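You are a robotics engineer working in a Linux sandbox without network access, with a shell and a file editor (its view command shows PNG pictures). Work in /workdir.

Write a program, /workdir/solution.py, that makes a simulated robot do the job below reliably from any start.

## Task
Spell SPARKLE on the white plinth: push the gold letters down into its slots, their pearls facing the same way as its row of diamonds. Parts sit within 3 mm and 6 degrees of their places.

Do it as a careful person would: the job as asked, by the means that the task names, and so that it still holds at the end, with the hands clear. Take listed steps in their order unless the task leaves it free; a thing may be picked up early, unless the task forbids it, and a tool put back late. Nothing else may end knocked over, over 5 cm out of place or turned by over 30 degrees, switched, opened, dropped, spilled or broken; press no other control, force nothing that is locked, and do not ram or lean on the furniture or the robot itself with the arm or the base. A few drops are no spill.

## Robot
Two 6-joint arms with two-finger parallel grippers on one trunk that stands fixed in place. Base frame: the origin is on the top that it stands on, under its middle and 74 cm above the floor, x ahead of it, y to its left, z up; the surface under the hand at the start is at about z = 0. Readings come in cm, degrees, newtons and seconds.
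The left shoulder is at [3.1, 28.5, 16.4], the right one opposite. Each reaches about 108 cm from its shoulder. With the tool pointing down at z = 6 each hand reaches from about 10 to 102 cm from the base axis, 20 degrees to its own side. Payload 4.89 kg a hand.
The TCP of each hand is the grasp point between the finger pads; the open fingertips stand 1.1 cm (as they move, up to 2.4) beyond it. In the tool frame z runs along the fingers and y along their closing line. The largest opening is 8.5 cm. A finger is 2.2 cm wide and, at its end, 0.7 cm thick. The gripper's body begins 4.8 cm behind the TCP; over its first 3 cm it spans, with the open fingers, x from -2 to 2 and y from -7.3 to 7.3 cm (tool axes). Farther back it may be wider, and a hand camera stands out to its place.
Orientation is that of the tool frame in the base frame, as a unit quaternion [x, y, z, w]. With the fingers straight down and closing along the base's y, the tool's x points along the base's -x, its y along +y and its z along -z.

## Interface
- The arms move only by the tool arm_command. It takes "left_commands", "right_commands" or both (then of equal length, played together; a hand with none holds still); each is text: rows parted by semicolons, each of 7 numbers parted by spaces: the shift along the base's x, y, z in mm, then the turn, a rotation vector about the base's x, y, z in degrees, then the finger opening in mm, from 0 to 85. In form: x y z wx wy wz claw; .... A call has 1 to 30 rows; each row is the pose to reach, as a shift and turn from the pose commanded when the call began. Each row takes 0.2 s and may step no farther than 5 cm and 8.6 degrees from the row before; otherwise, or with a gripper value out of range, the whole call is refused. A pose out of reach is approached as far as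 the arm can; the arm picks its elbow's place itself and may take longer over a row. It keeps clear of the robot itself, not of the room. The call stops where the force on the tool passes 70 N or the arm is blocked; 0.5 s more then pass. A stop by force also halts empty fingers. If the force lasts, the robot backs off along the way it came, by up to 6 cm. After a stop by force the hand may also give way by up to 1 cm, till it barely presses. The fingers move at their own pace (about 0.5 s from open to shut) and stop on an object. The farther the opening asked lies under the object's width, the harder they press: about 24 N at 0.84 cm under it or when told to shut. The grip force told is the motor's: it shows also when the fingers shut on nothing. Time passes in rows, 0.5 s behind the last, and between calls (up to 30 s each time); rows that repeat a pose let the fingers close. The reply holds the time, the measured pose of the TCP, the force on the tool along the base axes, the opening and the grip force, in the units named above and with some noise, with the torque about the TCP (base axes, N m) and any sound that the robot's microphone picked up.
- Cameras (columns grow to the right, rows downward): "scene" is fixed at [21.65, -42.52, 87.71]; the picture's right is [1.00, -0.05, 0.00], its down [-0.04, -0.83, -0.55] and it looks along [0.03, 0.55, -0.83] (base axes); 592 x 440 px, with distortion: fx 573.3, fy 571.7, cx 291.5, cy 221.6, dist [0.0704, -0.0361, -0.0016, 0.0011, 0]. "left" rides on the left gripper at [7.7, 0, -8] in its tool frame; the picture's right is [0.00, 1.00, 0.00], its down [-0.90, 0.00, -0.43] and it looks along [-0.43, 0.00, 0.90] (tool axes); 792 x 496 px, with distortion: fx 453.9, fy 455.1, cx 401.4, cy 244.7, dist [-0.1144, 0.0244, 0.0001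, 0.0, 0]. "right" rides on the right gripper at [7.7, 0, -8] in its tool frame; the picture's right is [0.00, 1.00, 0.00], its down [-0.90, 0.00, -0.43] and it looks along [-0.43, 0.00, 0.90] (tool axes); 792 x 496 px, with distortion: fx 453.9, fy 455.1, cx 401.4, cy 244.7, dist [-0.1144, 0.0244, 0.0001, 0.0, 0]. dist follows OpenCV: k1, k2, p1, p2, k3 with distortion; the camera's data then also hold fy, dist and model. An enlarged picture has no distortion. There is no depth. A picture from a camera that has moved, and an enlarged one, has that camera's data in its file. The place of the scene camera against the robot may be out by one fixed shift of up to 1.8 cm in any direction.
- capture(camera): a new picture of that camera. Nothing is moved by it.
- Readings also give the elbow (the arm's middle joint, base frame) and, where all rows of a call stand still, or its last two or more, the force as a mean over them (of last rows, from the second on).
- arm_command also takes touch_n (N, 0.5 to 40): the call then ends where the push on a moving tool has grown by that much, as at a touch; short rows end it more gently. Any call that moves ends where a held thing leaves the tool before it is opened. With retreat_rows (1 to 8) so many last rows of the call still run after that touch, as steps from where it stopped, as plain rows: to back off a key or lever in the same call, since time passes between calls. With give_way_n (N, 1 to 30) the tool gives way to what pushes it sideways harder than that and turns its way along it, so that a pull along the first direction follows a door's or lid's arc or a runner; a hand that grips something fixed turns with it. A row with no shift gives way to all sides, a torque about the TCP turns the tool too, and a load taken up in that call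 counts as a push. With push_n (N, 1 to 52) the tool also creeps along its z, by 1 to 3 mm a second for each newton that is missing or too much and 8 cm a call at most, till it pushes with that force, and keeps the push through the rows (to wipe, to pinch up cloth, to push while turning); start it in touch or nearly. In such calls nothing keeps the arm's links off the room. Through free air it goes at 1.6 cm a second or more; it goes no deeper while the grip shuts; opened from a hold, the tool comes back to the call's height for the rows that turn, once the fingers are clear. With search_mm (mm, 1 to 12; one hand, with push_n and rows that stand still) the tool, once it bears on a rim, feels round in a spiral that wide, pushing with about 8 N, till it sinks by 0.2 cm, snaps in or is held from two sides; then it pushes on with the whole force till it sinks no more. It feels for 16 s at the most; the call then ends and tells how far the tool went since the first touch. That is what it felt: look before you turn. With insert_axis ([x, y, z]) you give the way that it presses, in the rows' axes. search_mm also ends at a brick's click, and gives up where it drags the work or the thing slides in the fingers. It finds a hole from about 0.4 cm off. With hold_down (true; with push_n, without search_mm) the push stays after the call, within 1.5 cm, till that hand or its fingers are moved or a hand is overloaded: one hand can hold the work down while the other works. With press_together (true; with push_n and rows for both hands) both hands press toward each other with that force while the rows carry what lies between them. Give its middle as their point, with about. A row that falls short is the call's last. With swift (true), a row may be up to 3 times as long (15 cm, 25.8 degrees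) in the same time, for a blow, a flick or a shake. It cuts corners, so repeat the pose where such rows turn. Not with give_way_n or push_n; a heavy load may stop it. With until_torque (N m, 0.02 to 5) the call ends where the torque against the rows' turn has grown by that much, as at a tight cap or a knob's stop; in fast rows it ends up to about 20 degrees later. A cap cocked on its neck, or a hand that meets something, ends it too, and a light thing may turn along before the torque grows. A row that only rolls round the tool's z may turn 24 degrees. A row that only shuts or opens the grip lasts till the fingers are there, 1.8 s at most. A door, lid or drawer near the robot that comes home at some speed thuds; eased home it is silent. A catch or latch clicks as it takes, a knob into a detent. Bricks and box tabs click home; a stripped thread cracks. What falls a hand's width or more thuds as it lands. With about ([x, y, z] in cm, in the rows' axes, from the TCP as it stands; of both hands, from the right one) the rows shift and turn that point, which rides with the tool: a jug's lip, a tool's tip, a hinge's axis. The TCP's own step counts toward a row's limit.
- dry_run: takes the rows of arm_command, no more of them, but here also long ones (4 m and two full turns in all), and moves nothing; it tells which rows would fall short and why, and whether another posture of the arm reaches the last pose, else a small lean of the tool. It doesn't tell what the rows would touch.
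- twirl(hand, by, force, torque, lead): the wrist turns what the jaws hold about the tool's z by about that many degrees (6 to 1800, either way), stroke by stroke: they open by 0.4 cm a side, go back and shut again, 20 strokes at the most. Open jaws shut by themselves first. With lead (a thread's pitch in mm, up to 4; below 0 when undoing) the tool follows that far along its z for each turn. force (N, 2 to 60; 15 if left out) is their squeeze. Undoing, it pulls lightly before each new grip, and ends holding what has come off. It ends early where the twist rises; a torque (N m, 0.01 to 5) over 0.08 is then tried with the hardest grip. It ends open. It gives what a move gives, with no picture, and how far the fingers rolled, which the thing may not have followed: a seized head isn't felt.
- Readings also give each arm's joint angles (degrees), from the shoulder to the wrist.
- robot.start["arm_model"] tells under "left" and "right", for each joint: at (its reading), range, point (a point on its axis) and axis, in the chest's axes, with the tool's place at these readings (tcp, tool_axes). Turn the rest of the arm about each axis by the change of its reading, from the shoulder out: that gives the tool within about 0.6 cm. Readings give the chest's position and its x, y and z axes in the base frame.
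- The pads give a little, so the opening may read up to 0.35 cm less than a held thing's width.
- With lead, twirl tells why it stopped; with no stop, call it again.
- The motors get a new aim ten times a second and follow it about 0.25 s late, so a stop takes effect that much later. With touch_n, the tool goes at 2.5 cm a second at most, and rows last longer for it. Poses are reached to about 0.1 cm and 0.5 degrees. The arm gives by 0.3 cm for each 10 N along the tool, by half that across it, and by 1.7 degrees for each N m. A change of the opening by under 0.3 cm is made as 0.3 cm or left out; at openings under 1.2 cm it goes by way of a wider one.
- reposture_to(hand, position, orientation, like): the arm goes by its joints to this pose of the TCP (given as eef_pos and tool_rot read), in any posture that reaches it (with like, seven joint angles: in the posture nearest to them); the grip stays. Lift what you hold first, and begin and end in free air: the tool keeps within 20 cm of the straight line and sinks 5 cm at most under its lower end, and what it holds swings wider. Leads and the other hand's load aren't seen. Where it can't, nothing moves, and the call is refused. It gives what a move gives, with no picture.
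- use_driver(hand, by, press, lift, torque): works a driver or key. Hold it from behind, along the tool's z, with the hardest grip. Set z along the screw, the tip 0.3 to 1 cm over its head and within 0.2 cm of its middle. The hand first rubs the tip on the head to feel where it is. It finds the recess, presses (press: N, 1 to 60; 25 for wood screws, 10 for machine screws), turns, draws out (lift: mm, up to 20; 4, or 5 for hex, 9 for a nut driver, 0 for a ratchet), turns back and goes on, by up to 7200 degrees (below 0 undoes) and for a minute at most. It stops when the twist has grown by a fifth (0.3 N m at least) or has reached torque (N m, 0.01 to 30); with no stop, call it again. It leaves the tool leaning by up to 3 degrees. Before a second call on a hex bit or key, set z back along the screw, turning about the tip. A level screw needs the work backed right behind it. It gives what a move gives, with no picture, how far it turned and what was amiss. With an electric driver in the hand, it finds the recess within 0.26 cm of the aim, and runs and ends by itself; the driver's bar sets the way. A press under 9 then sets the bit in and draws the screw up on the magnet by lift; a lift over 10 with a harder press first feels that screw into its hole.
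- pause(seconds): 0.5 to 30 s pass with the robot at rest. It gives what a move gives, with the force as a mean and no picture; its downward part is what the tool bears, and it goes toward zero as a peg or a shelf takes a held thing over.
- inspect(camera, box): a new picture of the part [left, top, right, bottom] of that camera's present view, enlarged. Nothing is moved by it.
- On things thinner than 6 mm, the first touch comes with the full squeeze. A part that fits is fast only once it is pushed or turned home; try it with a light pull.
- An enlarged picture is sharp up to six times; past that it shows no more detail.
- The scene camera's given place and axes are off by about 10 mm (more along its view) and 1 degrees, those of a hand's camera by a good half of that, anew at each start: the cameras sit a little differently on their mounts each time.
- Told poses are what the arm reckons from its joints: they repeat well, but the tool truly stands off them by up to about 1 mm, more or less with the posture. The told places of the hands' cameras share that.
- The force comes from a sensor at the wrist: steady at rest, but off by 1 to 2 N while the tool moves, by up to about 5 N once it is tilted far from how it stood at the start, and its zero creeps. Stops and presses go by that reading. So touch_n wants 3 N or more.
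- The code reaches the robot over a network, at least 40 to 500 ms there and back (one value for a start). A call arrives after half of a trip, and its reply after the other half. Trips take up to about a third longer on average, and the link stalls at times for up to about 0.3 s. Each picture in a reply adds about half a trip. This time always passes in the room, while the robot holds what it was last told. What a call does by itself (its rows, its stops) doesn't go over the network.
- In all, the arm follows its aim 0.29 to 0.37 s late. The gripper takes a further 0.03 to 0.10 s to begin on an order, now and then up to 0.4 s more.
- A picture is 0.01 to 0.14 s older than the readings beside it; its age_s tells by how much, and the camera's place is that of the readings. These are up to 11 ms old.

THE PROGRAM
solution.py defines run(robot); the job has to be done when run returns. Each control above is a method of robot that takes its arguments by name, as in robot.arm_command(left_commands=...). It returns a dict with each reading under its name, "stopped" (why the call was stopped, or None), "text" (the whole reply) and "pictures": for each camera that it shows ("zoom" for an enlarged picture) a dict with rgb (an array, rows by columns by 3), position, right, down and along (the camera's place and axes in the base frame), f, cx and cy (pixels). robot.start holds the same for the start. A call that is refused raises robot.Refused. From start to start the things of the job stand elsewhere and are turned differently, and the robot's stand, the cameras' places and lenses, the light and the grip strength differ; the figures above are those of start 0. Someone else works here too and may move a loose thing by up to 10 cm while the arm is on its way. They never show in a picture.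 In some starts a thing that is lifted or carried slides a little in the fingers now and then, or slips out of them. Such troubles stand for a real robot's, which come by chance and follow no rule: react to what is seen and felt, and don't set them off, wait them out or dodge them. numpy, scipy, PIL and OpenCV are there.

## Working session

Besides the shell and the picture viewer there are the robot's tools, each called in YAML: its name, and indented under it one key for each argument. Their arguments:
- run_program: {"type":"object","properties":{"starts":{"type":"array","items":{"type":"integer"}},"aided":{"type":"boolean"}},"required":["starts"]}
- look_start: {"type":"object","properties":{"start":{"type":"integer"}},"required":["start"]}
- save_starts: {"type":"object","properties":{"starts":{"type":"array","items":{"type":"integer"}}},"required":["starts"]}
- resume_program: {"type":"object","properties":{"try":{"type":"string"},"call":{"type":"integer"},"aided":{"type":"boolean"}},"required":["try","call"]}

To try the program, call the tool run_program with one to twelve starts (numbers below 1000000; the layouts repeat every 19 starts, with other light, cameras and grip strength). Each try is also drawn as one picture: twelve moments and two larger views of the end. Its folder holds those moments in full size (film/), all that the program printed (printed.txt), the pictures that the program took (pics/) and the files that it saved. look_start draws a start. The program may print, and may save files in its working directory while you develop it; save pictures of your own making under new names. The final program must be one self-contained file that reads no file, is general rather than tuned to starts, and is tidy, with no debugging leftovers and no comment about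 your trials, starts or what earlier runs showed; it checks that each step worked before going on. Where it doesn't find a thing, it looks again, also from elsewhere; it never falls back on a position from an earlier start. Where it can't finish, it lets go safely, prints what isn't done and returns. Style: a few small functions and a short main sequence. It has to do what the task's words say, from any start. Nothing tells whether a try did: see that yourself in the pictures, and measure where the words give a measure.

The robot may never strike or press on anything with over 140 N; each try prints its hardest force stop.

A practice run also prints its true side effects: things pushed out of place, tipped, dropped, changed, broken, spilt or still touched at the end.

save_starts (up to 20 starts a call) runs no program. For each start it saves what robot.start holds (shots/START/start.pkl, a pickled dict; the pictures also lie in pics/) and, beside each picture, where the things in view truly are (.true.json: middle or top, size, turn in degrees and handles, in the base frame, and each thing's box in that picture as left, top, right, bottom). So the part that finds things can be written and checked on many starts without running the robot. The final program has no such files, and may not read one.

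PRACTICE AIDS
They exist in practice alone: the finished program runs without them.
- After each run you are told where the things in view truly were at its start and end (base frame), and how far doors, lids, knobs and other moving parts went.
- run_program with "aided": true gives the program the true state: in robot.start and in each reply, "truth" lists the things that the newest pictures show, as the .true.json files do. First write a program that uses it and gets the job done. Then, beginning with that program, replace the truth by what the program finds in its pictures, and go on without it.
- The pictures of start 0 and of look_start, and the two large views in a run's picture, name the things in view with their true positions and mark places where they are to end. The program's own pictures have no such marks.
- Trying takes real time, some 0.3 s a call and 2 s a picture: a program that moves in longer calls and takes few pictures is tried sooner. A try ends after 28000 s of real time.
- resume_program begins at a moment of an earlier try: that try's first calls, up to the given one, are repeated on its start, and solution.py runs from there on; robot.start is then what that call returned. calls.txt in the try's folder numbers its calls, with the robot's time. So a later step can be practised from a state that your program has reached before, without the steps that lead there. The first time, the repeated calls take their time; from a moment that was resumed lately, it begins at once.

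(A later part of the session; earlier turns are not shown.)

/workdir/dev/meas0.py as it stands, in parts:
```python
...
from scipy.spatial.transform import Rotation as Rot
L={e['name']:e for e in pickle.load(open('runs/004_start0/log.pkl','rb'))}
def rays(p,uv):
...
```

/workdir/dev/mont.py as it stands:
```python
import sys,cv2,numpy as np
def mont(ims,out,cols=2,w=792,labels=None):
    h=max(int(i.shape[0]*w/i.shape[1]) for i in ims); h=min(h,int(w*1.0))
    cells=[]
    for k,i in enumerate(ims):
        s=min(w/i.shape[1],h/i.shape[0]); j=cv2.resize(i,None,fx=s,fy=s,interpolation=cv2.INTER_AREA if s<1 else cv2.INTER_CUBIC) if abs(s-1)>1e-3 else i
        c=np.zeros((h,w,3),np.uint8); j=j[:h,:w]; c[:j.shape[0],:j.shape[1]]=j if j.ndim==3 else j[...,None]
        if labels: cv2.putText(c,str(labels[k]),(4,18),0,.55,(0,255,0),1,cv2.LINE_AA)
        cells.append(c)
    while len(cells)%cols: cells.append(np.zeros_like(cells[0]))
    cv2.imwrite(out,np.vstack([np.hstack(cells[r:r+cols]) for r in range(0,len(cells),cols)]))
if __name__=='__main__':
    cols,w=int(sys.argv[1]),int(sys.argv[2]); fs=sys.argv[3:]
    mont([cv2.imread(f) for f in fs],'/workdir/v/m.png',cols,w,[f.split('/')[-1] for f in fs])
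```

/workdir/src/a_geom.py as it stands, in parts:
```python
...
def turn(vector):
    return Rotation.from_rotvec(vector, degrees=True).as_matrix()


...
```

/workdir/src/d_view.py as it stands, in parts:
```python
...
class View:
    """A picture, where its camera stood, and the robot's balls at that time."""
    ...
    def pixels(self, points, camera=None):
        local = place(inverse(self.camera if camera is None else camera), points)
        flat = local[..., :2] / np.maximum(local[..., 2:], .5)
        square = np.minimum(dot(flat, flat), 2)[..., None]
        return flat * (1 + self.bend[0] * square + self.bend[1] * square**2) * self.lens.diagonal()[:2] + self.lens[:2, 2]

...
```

run_program:
  starts: [2,10,12,18]
  aided: true

```text
start 2: the program ran to its end; ended at 212 s after 97 calls; force stops 0; side effects: none; picture: runs/007_start2/film.png
truly, at the start (base frame, cm): white plinth middle [33.8, 22.0, 1.4], turned -23.0 degrees; gold s-shaped letter middle [33.9, -25.8, 0.7], turned -8.0 degrees; gold p-shaped letter middle [15.9, -20.7, 0.7], turned -58.0 degrees; gold a-shaped letter middle [44.0, 37.9, 0.7], turned 76.0 degrees; gold r-shaped letter middle [44.1, -13.5, 0.7], turned 43.0 degrees; gold k-shaped letter middle [16.2, 49.5, 0.6], turned 32.0 degrees; gold l-shaped letter middle [18.7, -8.5, 0.7], turned -95.0 degrees; gold e-shaped letter middle [36.5, 43.7, 4.4], turned -90.0 degrees; letter stand middle [32.0, 46.5, 1.0], turned -90.0 degrees; gold t-shaped letter middle [27.5, 42.1, 4.4], turned -90.0 degrees; letter stand middle [32.0, -12.5, 1.0], turned -90.0 degrees
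truly, at the end (base frame, cm): white plinth middle [33.8, 22.0, 1.4], turned -23.0 degrees; gold s-shaped letter middle [33.9, -25.8, 0.7], turned -8.0 degrees; gold p-shaped letter middle [15.9, -20.7, 0.7], turned -58.0 degrees; gold a-shaped letter middle [44.0, 37.9, 0.7], turned 76.0 degrees; gold r-shaped letter middle [44.1, -13.5, 0.7], turned 43.0 degrees; gold k-shaped letter middle [16.2, 49.5, 0.6], turned 32.0 degrees; gold l-shaped letter middle [18.7, -8.5, 0.7], turned -95.0 degrees; gold e-shaped letter middle [36.5, 43.7, 4.4], turned -90.0 degrees; letter stand middle [32.0, -12.5, 1.0], turned -90.0 degrees; gold t-shaped letter middle [27.5, 42.1, 4.4], turned -90.0 degrees; letter stand middle [32.0, 46.5, 1.0], turned -90.0 degrees
('cal',) TROUBLE the right arm has no free way
cpu 7.611510692 51

start 10: the program ran to its end; ended at 203 s after 97 calls; force stops 0; side effects: none; picture: runs/007_start10/film.png
truly, at the start (base frame, cm): white plinth middle [26.9, 16.9, 1.4], turned 78.0 degrees; gold s-shaped letter middle [35.4, -25.5, 0.7], turned -42.0 degrees; gold p-shaped letter middle [43.7, -17.9, 2.1], turned -173.0 degrees; gold a-shaped letter middle [35.2, 55.4, 3.6], turned 8.0 degrees; gold r-shaped letter middle [46.8, -12.7, 0.7], turned 92.0 degrees; gold k-shaped letter middle [39.2, 33.5, 0.6], turned 174.0 degrees; gold l-shaped letter middle [26.7, -9.6, 4.4], turned -90.0 degrees; gold e-shaped letter middle [46.5, 42.7, 0.7], turned 66.0 degrees; letter stand middle [31.2, -12.4, 1.0], turned -90.0 degrees
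truly, at the end (base frame, cm): white plinth middle [26.9, 16.9, 1.4], turned 78.0 degrees; gold s-shaped letter middle [35.4, -25.5, 0.7], turned -42.0 degrees; gold p-shaped letter middle [43.7, -17.9, 2.1], turned -173.0 degrees; gold a-shaped letter middle [35.2, 55.4, 3.6], turned 8.0 degrees; gold r-shaped letter middle [46.8, -12.7, 0.7], turned 92.0 degrees; gold k-shaped letter middle [39.2, 33.5, 0.6], turned 174.0 degrees; gold l-shaped letter middle [26.7, -9.6, 4.4], turned -90.0 degrees; gold e-shaped letter middle [46.5, 42.7, 0.7], turned 66.0 degrees; gold t-shaped letter middle [27.5, 42.1, 4.4], turned -90.0 degrees; letter stand middle [32.0, 46.5, 1.0], turned -90.0 degrees; letter stand middle [31.2, -12.4, 1.0], turned -90.0 degrees
('cal',) TROUBLE the left arm has no free way
('cal',) TROUBLE the left arm has no free way
cpu 9.89759231 48

start 12: the program ran to its end; ended at 235 s after 102 calls; force stops 0; side effects: none; picture: runs/007_start12/film.png
truly, at the start (base frame, cm): white plinth middle [27.4, 16.3, 1.4], turned -35.0 degrees; gold s-shaped letter middle [46.6, -18.1, 0.7], turned 75.0 degrees; gold p-shaped letter middle [23.7, -12.7, 2.8], turned 73.0 degrees; gold a-shaped letter middle [31.2, 60.6, 0.7], turned -177.0 degrees; gold r-shaped letter middle [36.2, -27.7, 0.7], turned -8.0 degrees; gold k-shaped letter middle [36.5, 50.9, 4.4], turned -90.0 degrees; gold l-shaped letter middle [27.5, -9.7, 4.4], turned -89.0 degrees; gold e-shaped letter middle [15.2, 55.1, 0.6], turned 94.0 degrees; letter stand middle [32.0, -12.5, 1.0], turned -90.0 degrees; letter stand middle [32.0, 46.5, 1.0], turned -90.0 degrees; gold t-shaped letter middle [27.5, 42.1, 4.4], turned -90.0 degrees
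truly, at the end (base frame, cm): white plinth middle [30.6, 8.4, 1.4], turned -35.0 degrees; gold s-shaped letter middle [46.6, -18.1, 0.7], turned 75.0 degrees; gold p-shaped letter middle [23.7, -12.7, 2.8], turned 73.0 degrees; gold a-shaped letter middle [31.2, 60.6, 0.7], turned -177.0 degrees; gold r-shaped letter middle [36.2, -27.7, 0.7], turned -8.0 degrees; gold k-shaped letter middle [36.5, 50.9, 4.4], turned -90.0 degrees; gold l-shaped letter middle [27.5, -9.7, 4.4], turned -89.0 degrees; gold e-shaped letter middle [15.2, 55.1, 0.6], turned 94.0 degrees; letter stand middle [32.0, 46.5, 1.0], turned -90.0 degrees; gold t-shaped letter middle [27.5, 42.1, 4.4], turned -90.0 degrees; letter stand middle [32.0, -12.5, 1.0], turned -90.0 degrees
('cal',) TROUBLE the left arm has no free way
('cal',) TROUBLE the left arm has no free way
MOVED plinth [27.4, 16.3, 1.4] [30.6, 8.4, 1.4] arm_command
cpu 14.067888205000001 48

start 18: the program ran to its end; ended at 219 s after 102 calls; force stops 0; side effects: none; picture: runs/007_start18/film.png
truly, at the start (base frame, cm): white plinth middle [24.5, 17.3, 1.4], turned -84.0 degrees; gold s-shaped letter middle [46.7, -10.7, 0.6], turned -50.0 degrees; gold p-shaped letter middle [27.5, -16.9, 4.4], turned -90.0 degrees; gold a-shaped letter middle [27.5, 49.3, 4.4], turned -90.0 degrees; gold r-shaped letter middle [36.5, -8.1, 4.4], turned -90.0 degrees; gold k-shaped letter middle [25.6, 58.4, 0.7], turned -178.0 degrees; gold l-shaped letter middle [19.2, -19.3, 0.6], turned 95.0 degrees; gold e-shaped letter middle [36.5, 43.7, 4.4], turned -90.0 degrees; letter stand middle [32.0, -12.5, 1.0], turned -90.0 degrees
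truly, at the end (base frame, cm): white plinth middle [24.5, 17.3, 1.4], turned -84.0 degrees; gold s-shaped letter middle [46.7, -10.7, 0.6], turned -50.0 degrees; gold p-shaped letter middle [27.5, -16.9, 4.4], turned -90.0 degrees; gold a-shaped letter middle [27.5, 49.3, 4.4], turned -90.0 degrees; gold r-shaped letter middle [36.5, -8.1, 4.4], turned -90.0 degrees; gold k-shaped letter middle [25.6, 58.4, 0.7], turned -178.0 degrees; gold l-shaped letter middle [19.2, -19.3, 0.6], turned 95.0 degrees; gold e-shaped letter middle [36.5, 43.7, 4.4], turned -90.0 degrees; letter stand middle [32.0, -12.5, 1.0], turned -90.0 degrees; letter stand middle [32.0, 46.5, 1.0], turned -90.0 degrees; gold t-shaped letter middle [27.5, 42.1, 4.4], turned -90.0 degrees
('cal',) TROUBLE the left arm has no free way
('cal',) TROUBLE the left arm has no free way
('near', 'A') TROUBLE the right arm stopped on its way: None
cpu 12.270560951 46
```

```bash
cd /workdir; for d in $(ls -d runs/* | tail -4); do echo $d; cat $d/printed.txt | cut -c1-190; done
```

```text
runs/007_start10
('cal',) TROUBLE the left arm has no free way
('cal',) TROUBLE the left arm has no free way
cpu 9.89759231 48
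runs/007_start12
('cal',) TROUBLE the left arm has no free way
('cal',) TROUBLE the left arm has no free way
MOVED plinth [27.4, 16.3, 1.4] [30.6, 8.4, 1.4] arm_command
cpu 14.067888205000001 48
runs/007_start18
('cal',) TROUBLE the left arm has no free way
('cal',) TROUBLE the left arm has no free way
('near', 'A') TROUBLE the right arm stopped on its way: None
cpu 12.270560951 46
runs/007_start2
('cal',) TROUBLE the right arm has no free way
cpu 7.611510692 51
```

```bash
cd /workdir; cat > dev/load.py <<'EOF'
import pickle,sys,glob,time,os
sys.path.insert(0,'/workdir/dev')
from mont import mont
def source(parts='abcdefghij'):
    return ''.join(open(f).read() for f in sorted(glob.glob('/workdir/src/*.py')) if os.path.basename(f)[0] in parts)
EOF
cat > dev/shape0.py <<'EOF'
from load import *
exec(source('abcd'))
ims=[];lab=[]
for d in sorted(glob.glob('/workdir/runs/007*')):
    for tag,v,tr in pickle.load(open(d+'/log.pkl','rb')):
        if tag[0]!='zoom': continue
        v=View(**v); t=tr[tag[1]]; c=np.array(t['centre']); c[2]=1.2
        up=t['tilt']==92
        R=turn(t['yaw']*Z); ex=R@X; ez=np.cross(Z,ex)*(1 if up else -1)
        a,b=np.meshgrid(np.arange(-3.5,3.5,1/50),np.arange(5,-5,-1/50))
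        uv=v.pixels(c+a[...,None]*ex+b[...,None]*ez).astype('f4')
        ims.append(cv2.remap(v.rgb,uv[...,0],uv[...,1],2)[:,:,::-1]); lab.append(d[-2:]+tag[1]+v.hand)
n=len(ims); 
while len(ims)%6: ims.append(ims[0]*0)
ims=[cv2.putText(cv2.resize(i,None,fx=.75,fy=.75,interpolation=3),(lab+['']*6)[k],(3,15),0,.5,(0,255,0)) for k,i in enumerate(ims)]
cv2.imwrite('/workdir/v/m.png',np.vstack([np.hstack(ims[k:k+6]) for k in range(0,len(ims),6)]))
EOF
cd dev; python3 shape0.py
```

```text
(no output)
```

View /workdir/v/m.png

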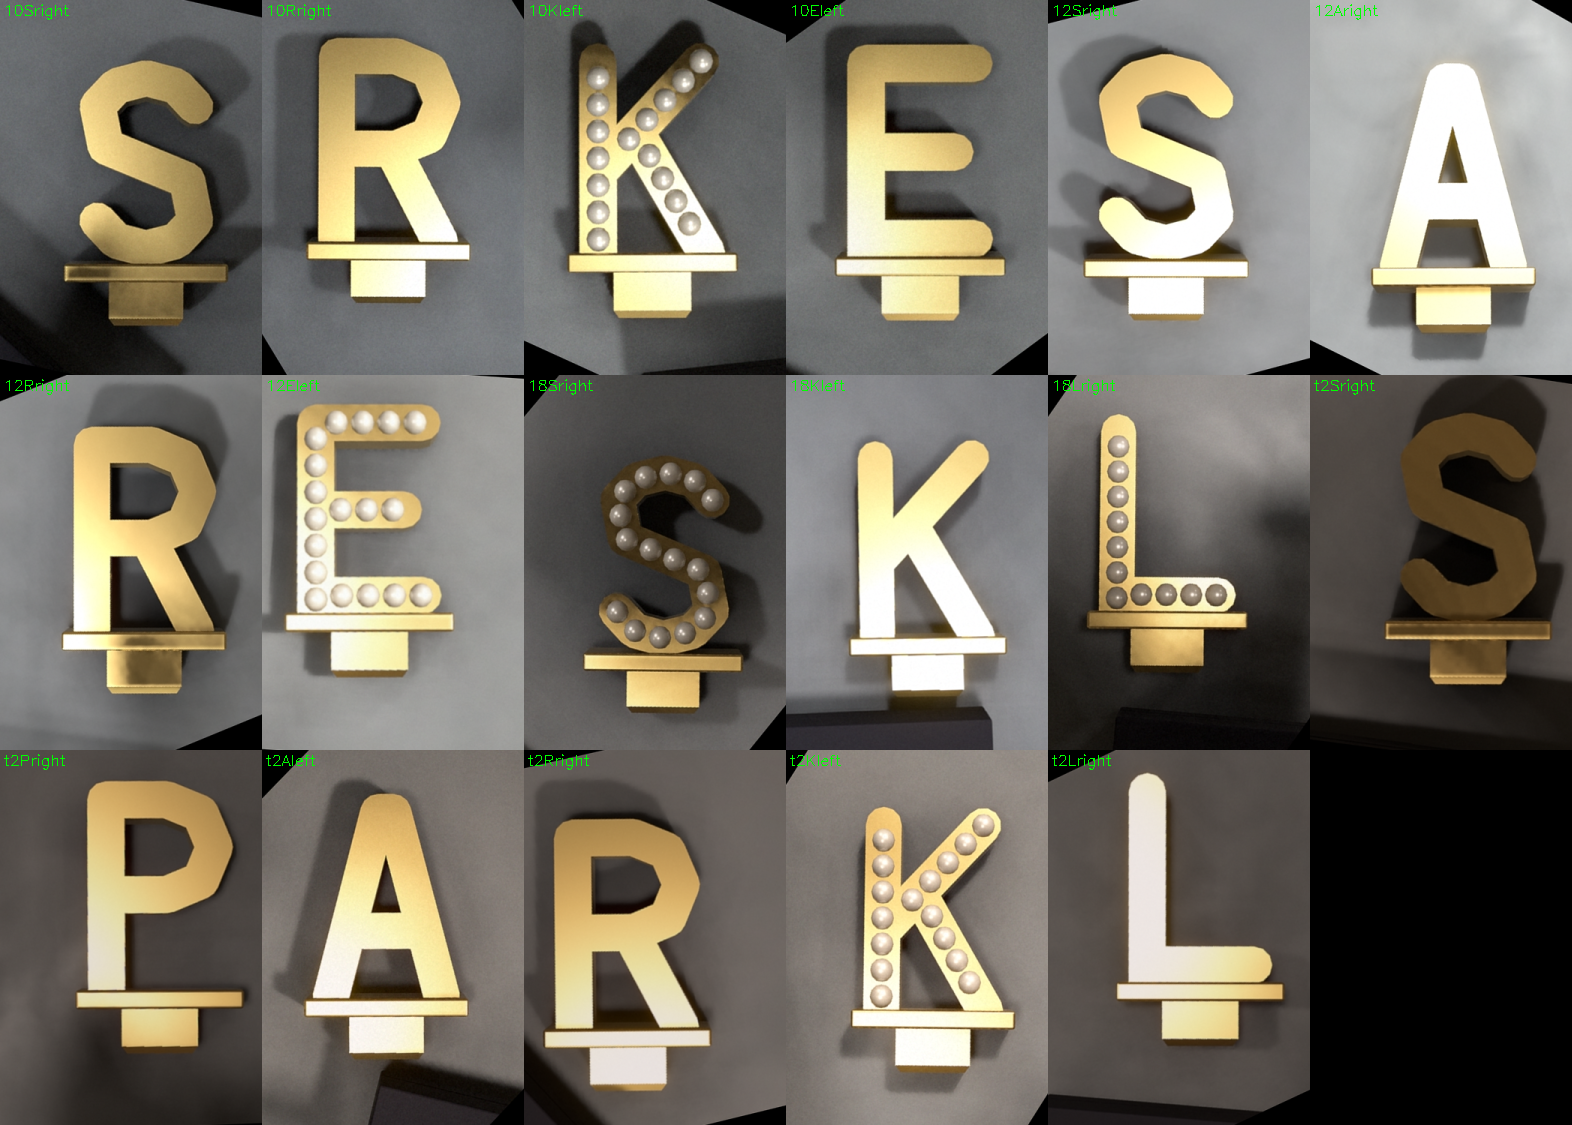

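```bash
cd /workdir/dev; cat > ev0.py <<'EOF'
from load import *
exec(source('abcd'))
def gold(rgb):
    im=cv2.GaussianBlur(rgb.astype('f4'),(0,0),.8)+6
    warm=(im[...,0]+im[...,1])/2-im[...,2]; warm/=im.max(-1)
    br=im.max(-1)
    grey=np.median(warm[:300][br[:300]>60])
    g=np.clip((warm-grey-.12)/.12,0,1)
    return g,grey,br
ims=[];lab=[];rng=np.random.default_rng(int(sys.argv[1]))
for d in sorted(glob.glob('/workdir/runs/007*')):
    L=pickle.load(open(d+'/log.pkl','rb'))
    for kind,n in (('survey',1),('near',2)):
        c=[e for e in L if e[0][0]==kind]
        for k in rng.choice(len(c),n,replace=False):
            v=View(**c[k][1]); g,grey,br=gold(v.rgb)
            mn=v.rgb.min(-1); 
            o=np.dstack([(br>np.percentile(br,99.9)*.95)*255,g*255,g*255]).astype('u1')
            ims+= [v.rgb[:,:,::-1],o]; lab+=['%s %s'%(d[-2:],c[k][0]),'%.2f %d'%(grey,br.max())]
mont(ims,'/workdir/v/m.png',4,480,lab)
EOF
python3 ev0.py 1
```

```text
(no output)
```

View /workdir/v/m.png

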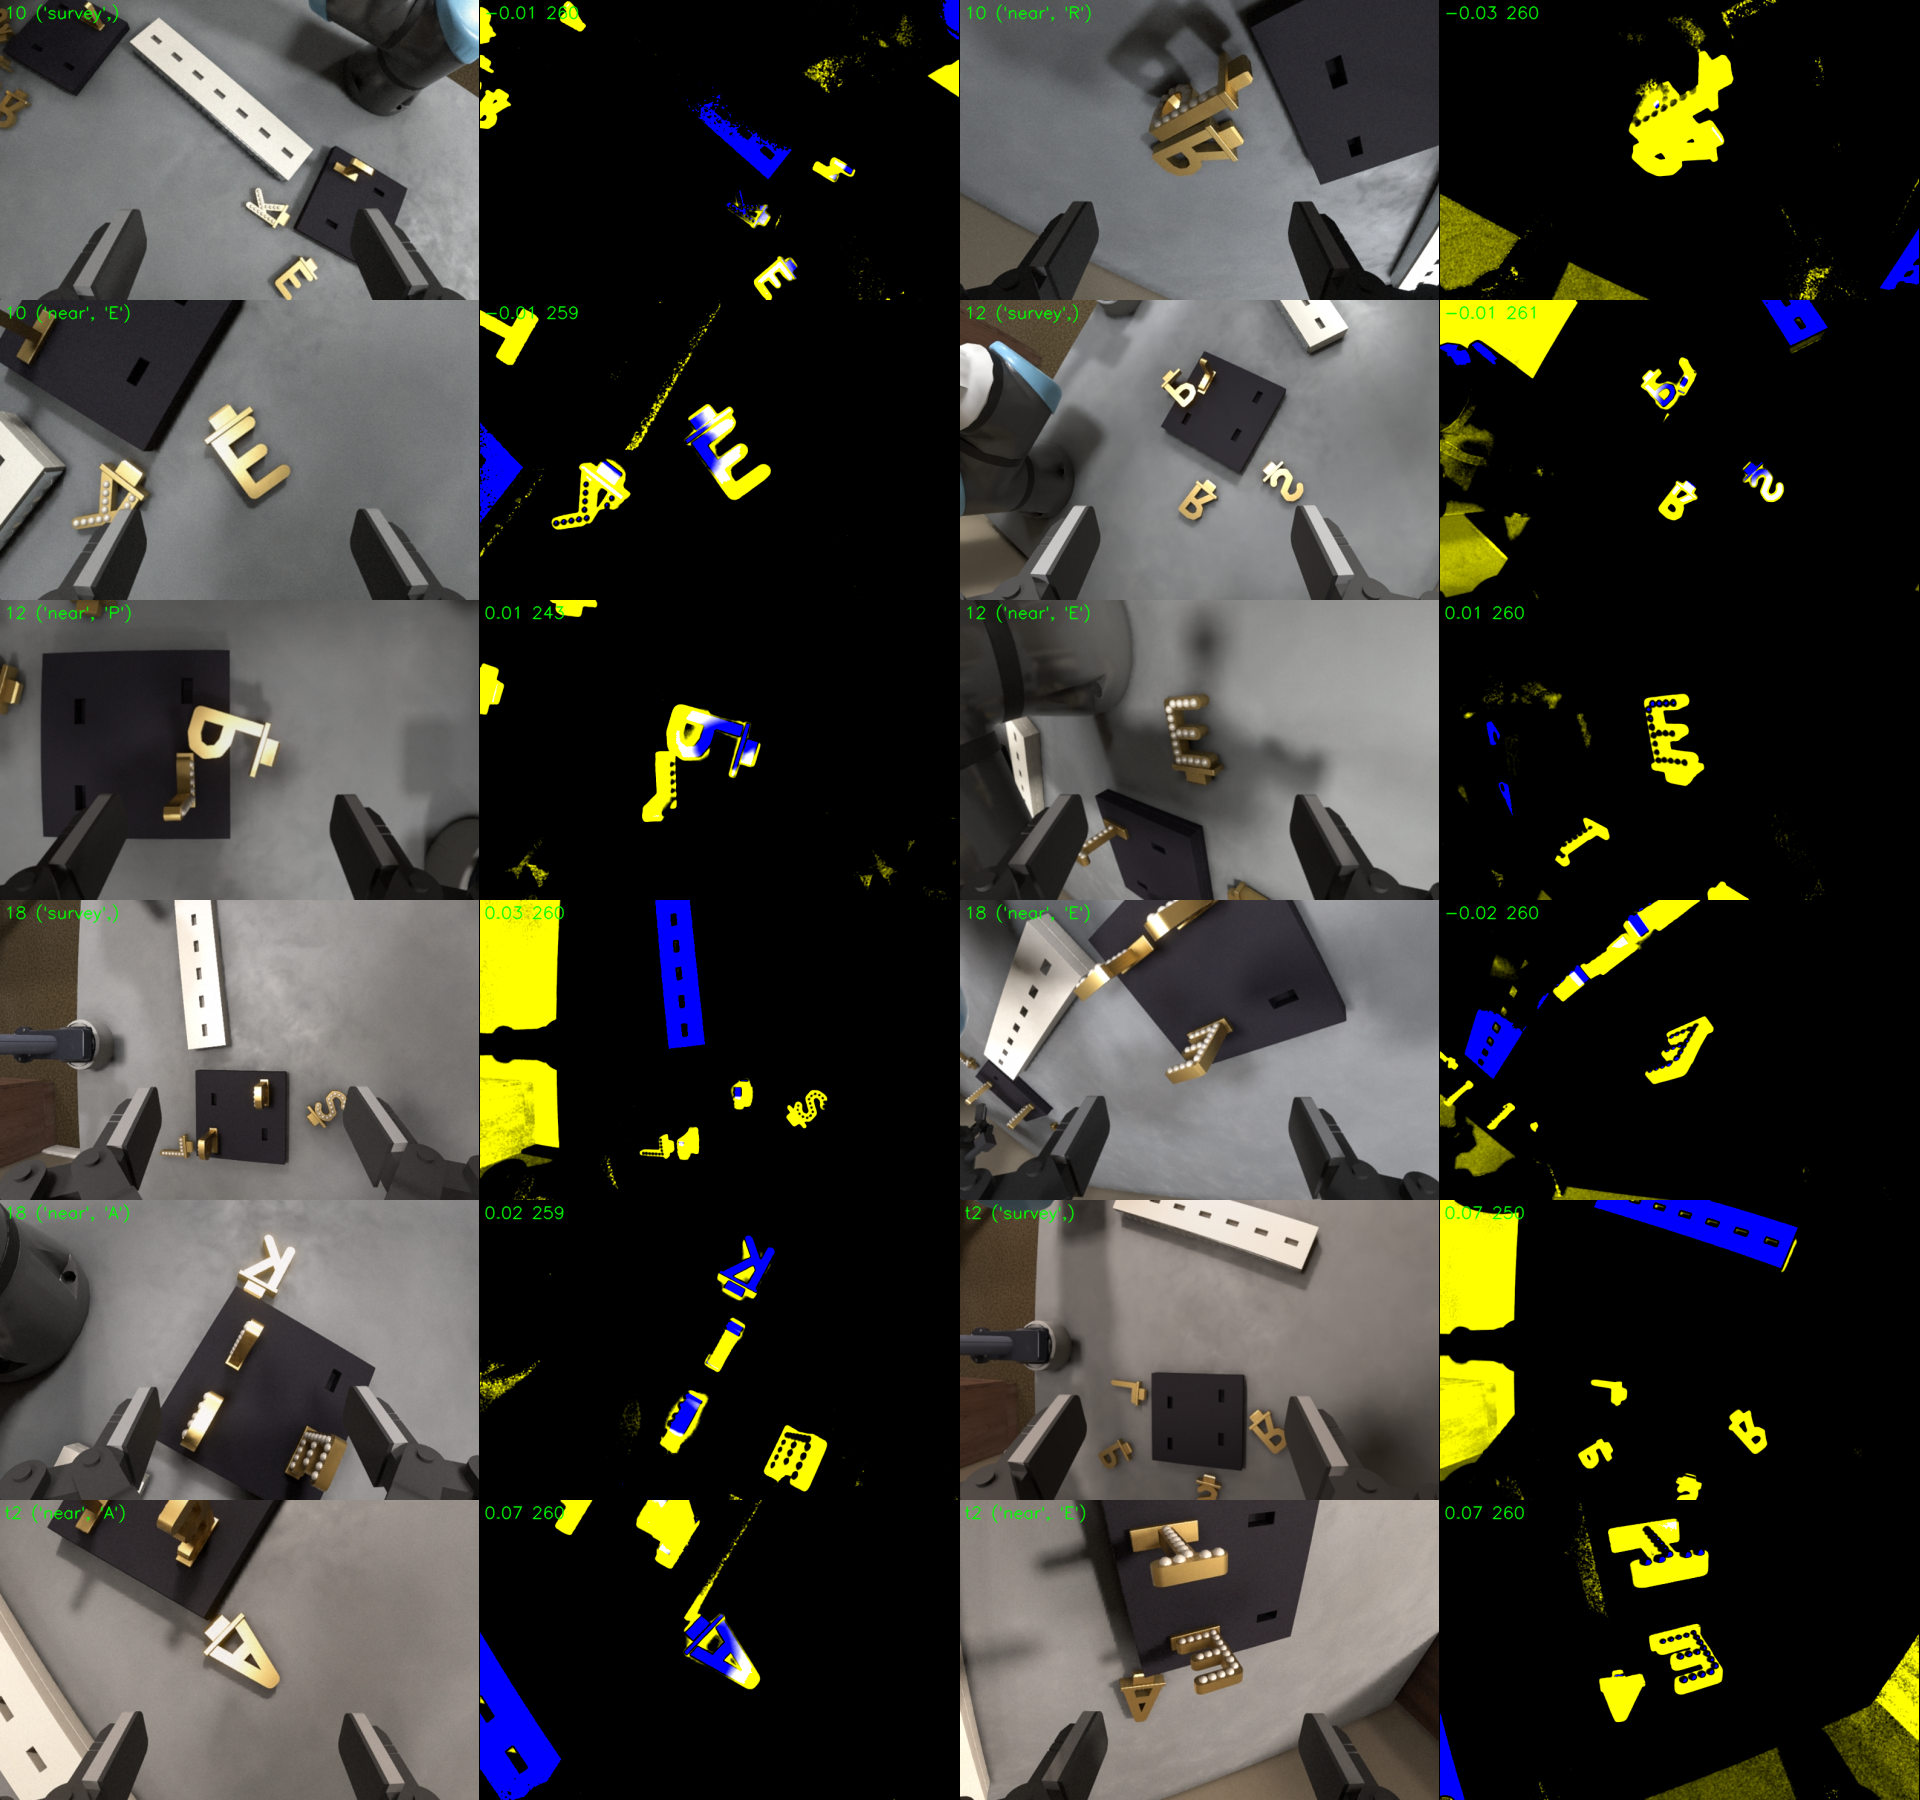

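```bash
cd /workdir/dev; cat > side0.py <<'EOF'
from load import *
exec(source('abcd'))
ims=[];lab=[]
for d in sorted(glob.glob('/workdir/runs/007*')):
    for tag,v,tr in pickle.load(open(d+'/log.pkl','rb')):
        if tag[0]!='sidez': continue
        ims.append(v['rgb'][:,:,::-1]); lab.append(d[-2:]+str(tag))
mont(ims,'/workdir/v/m.png',2,700,lab)
EOF
python3 side0.py
```

```text
(no output)
```

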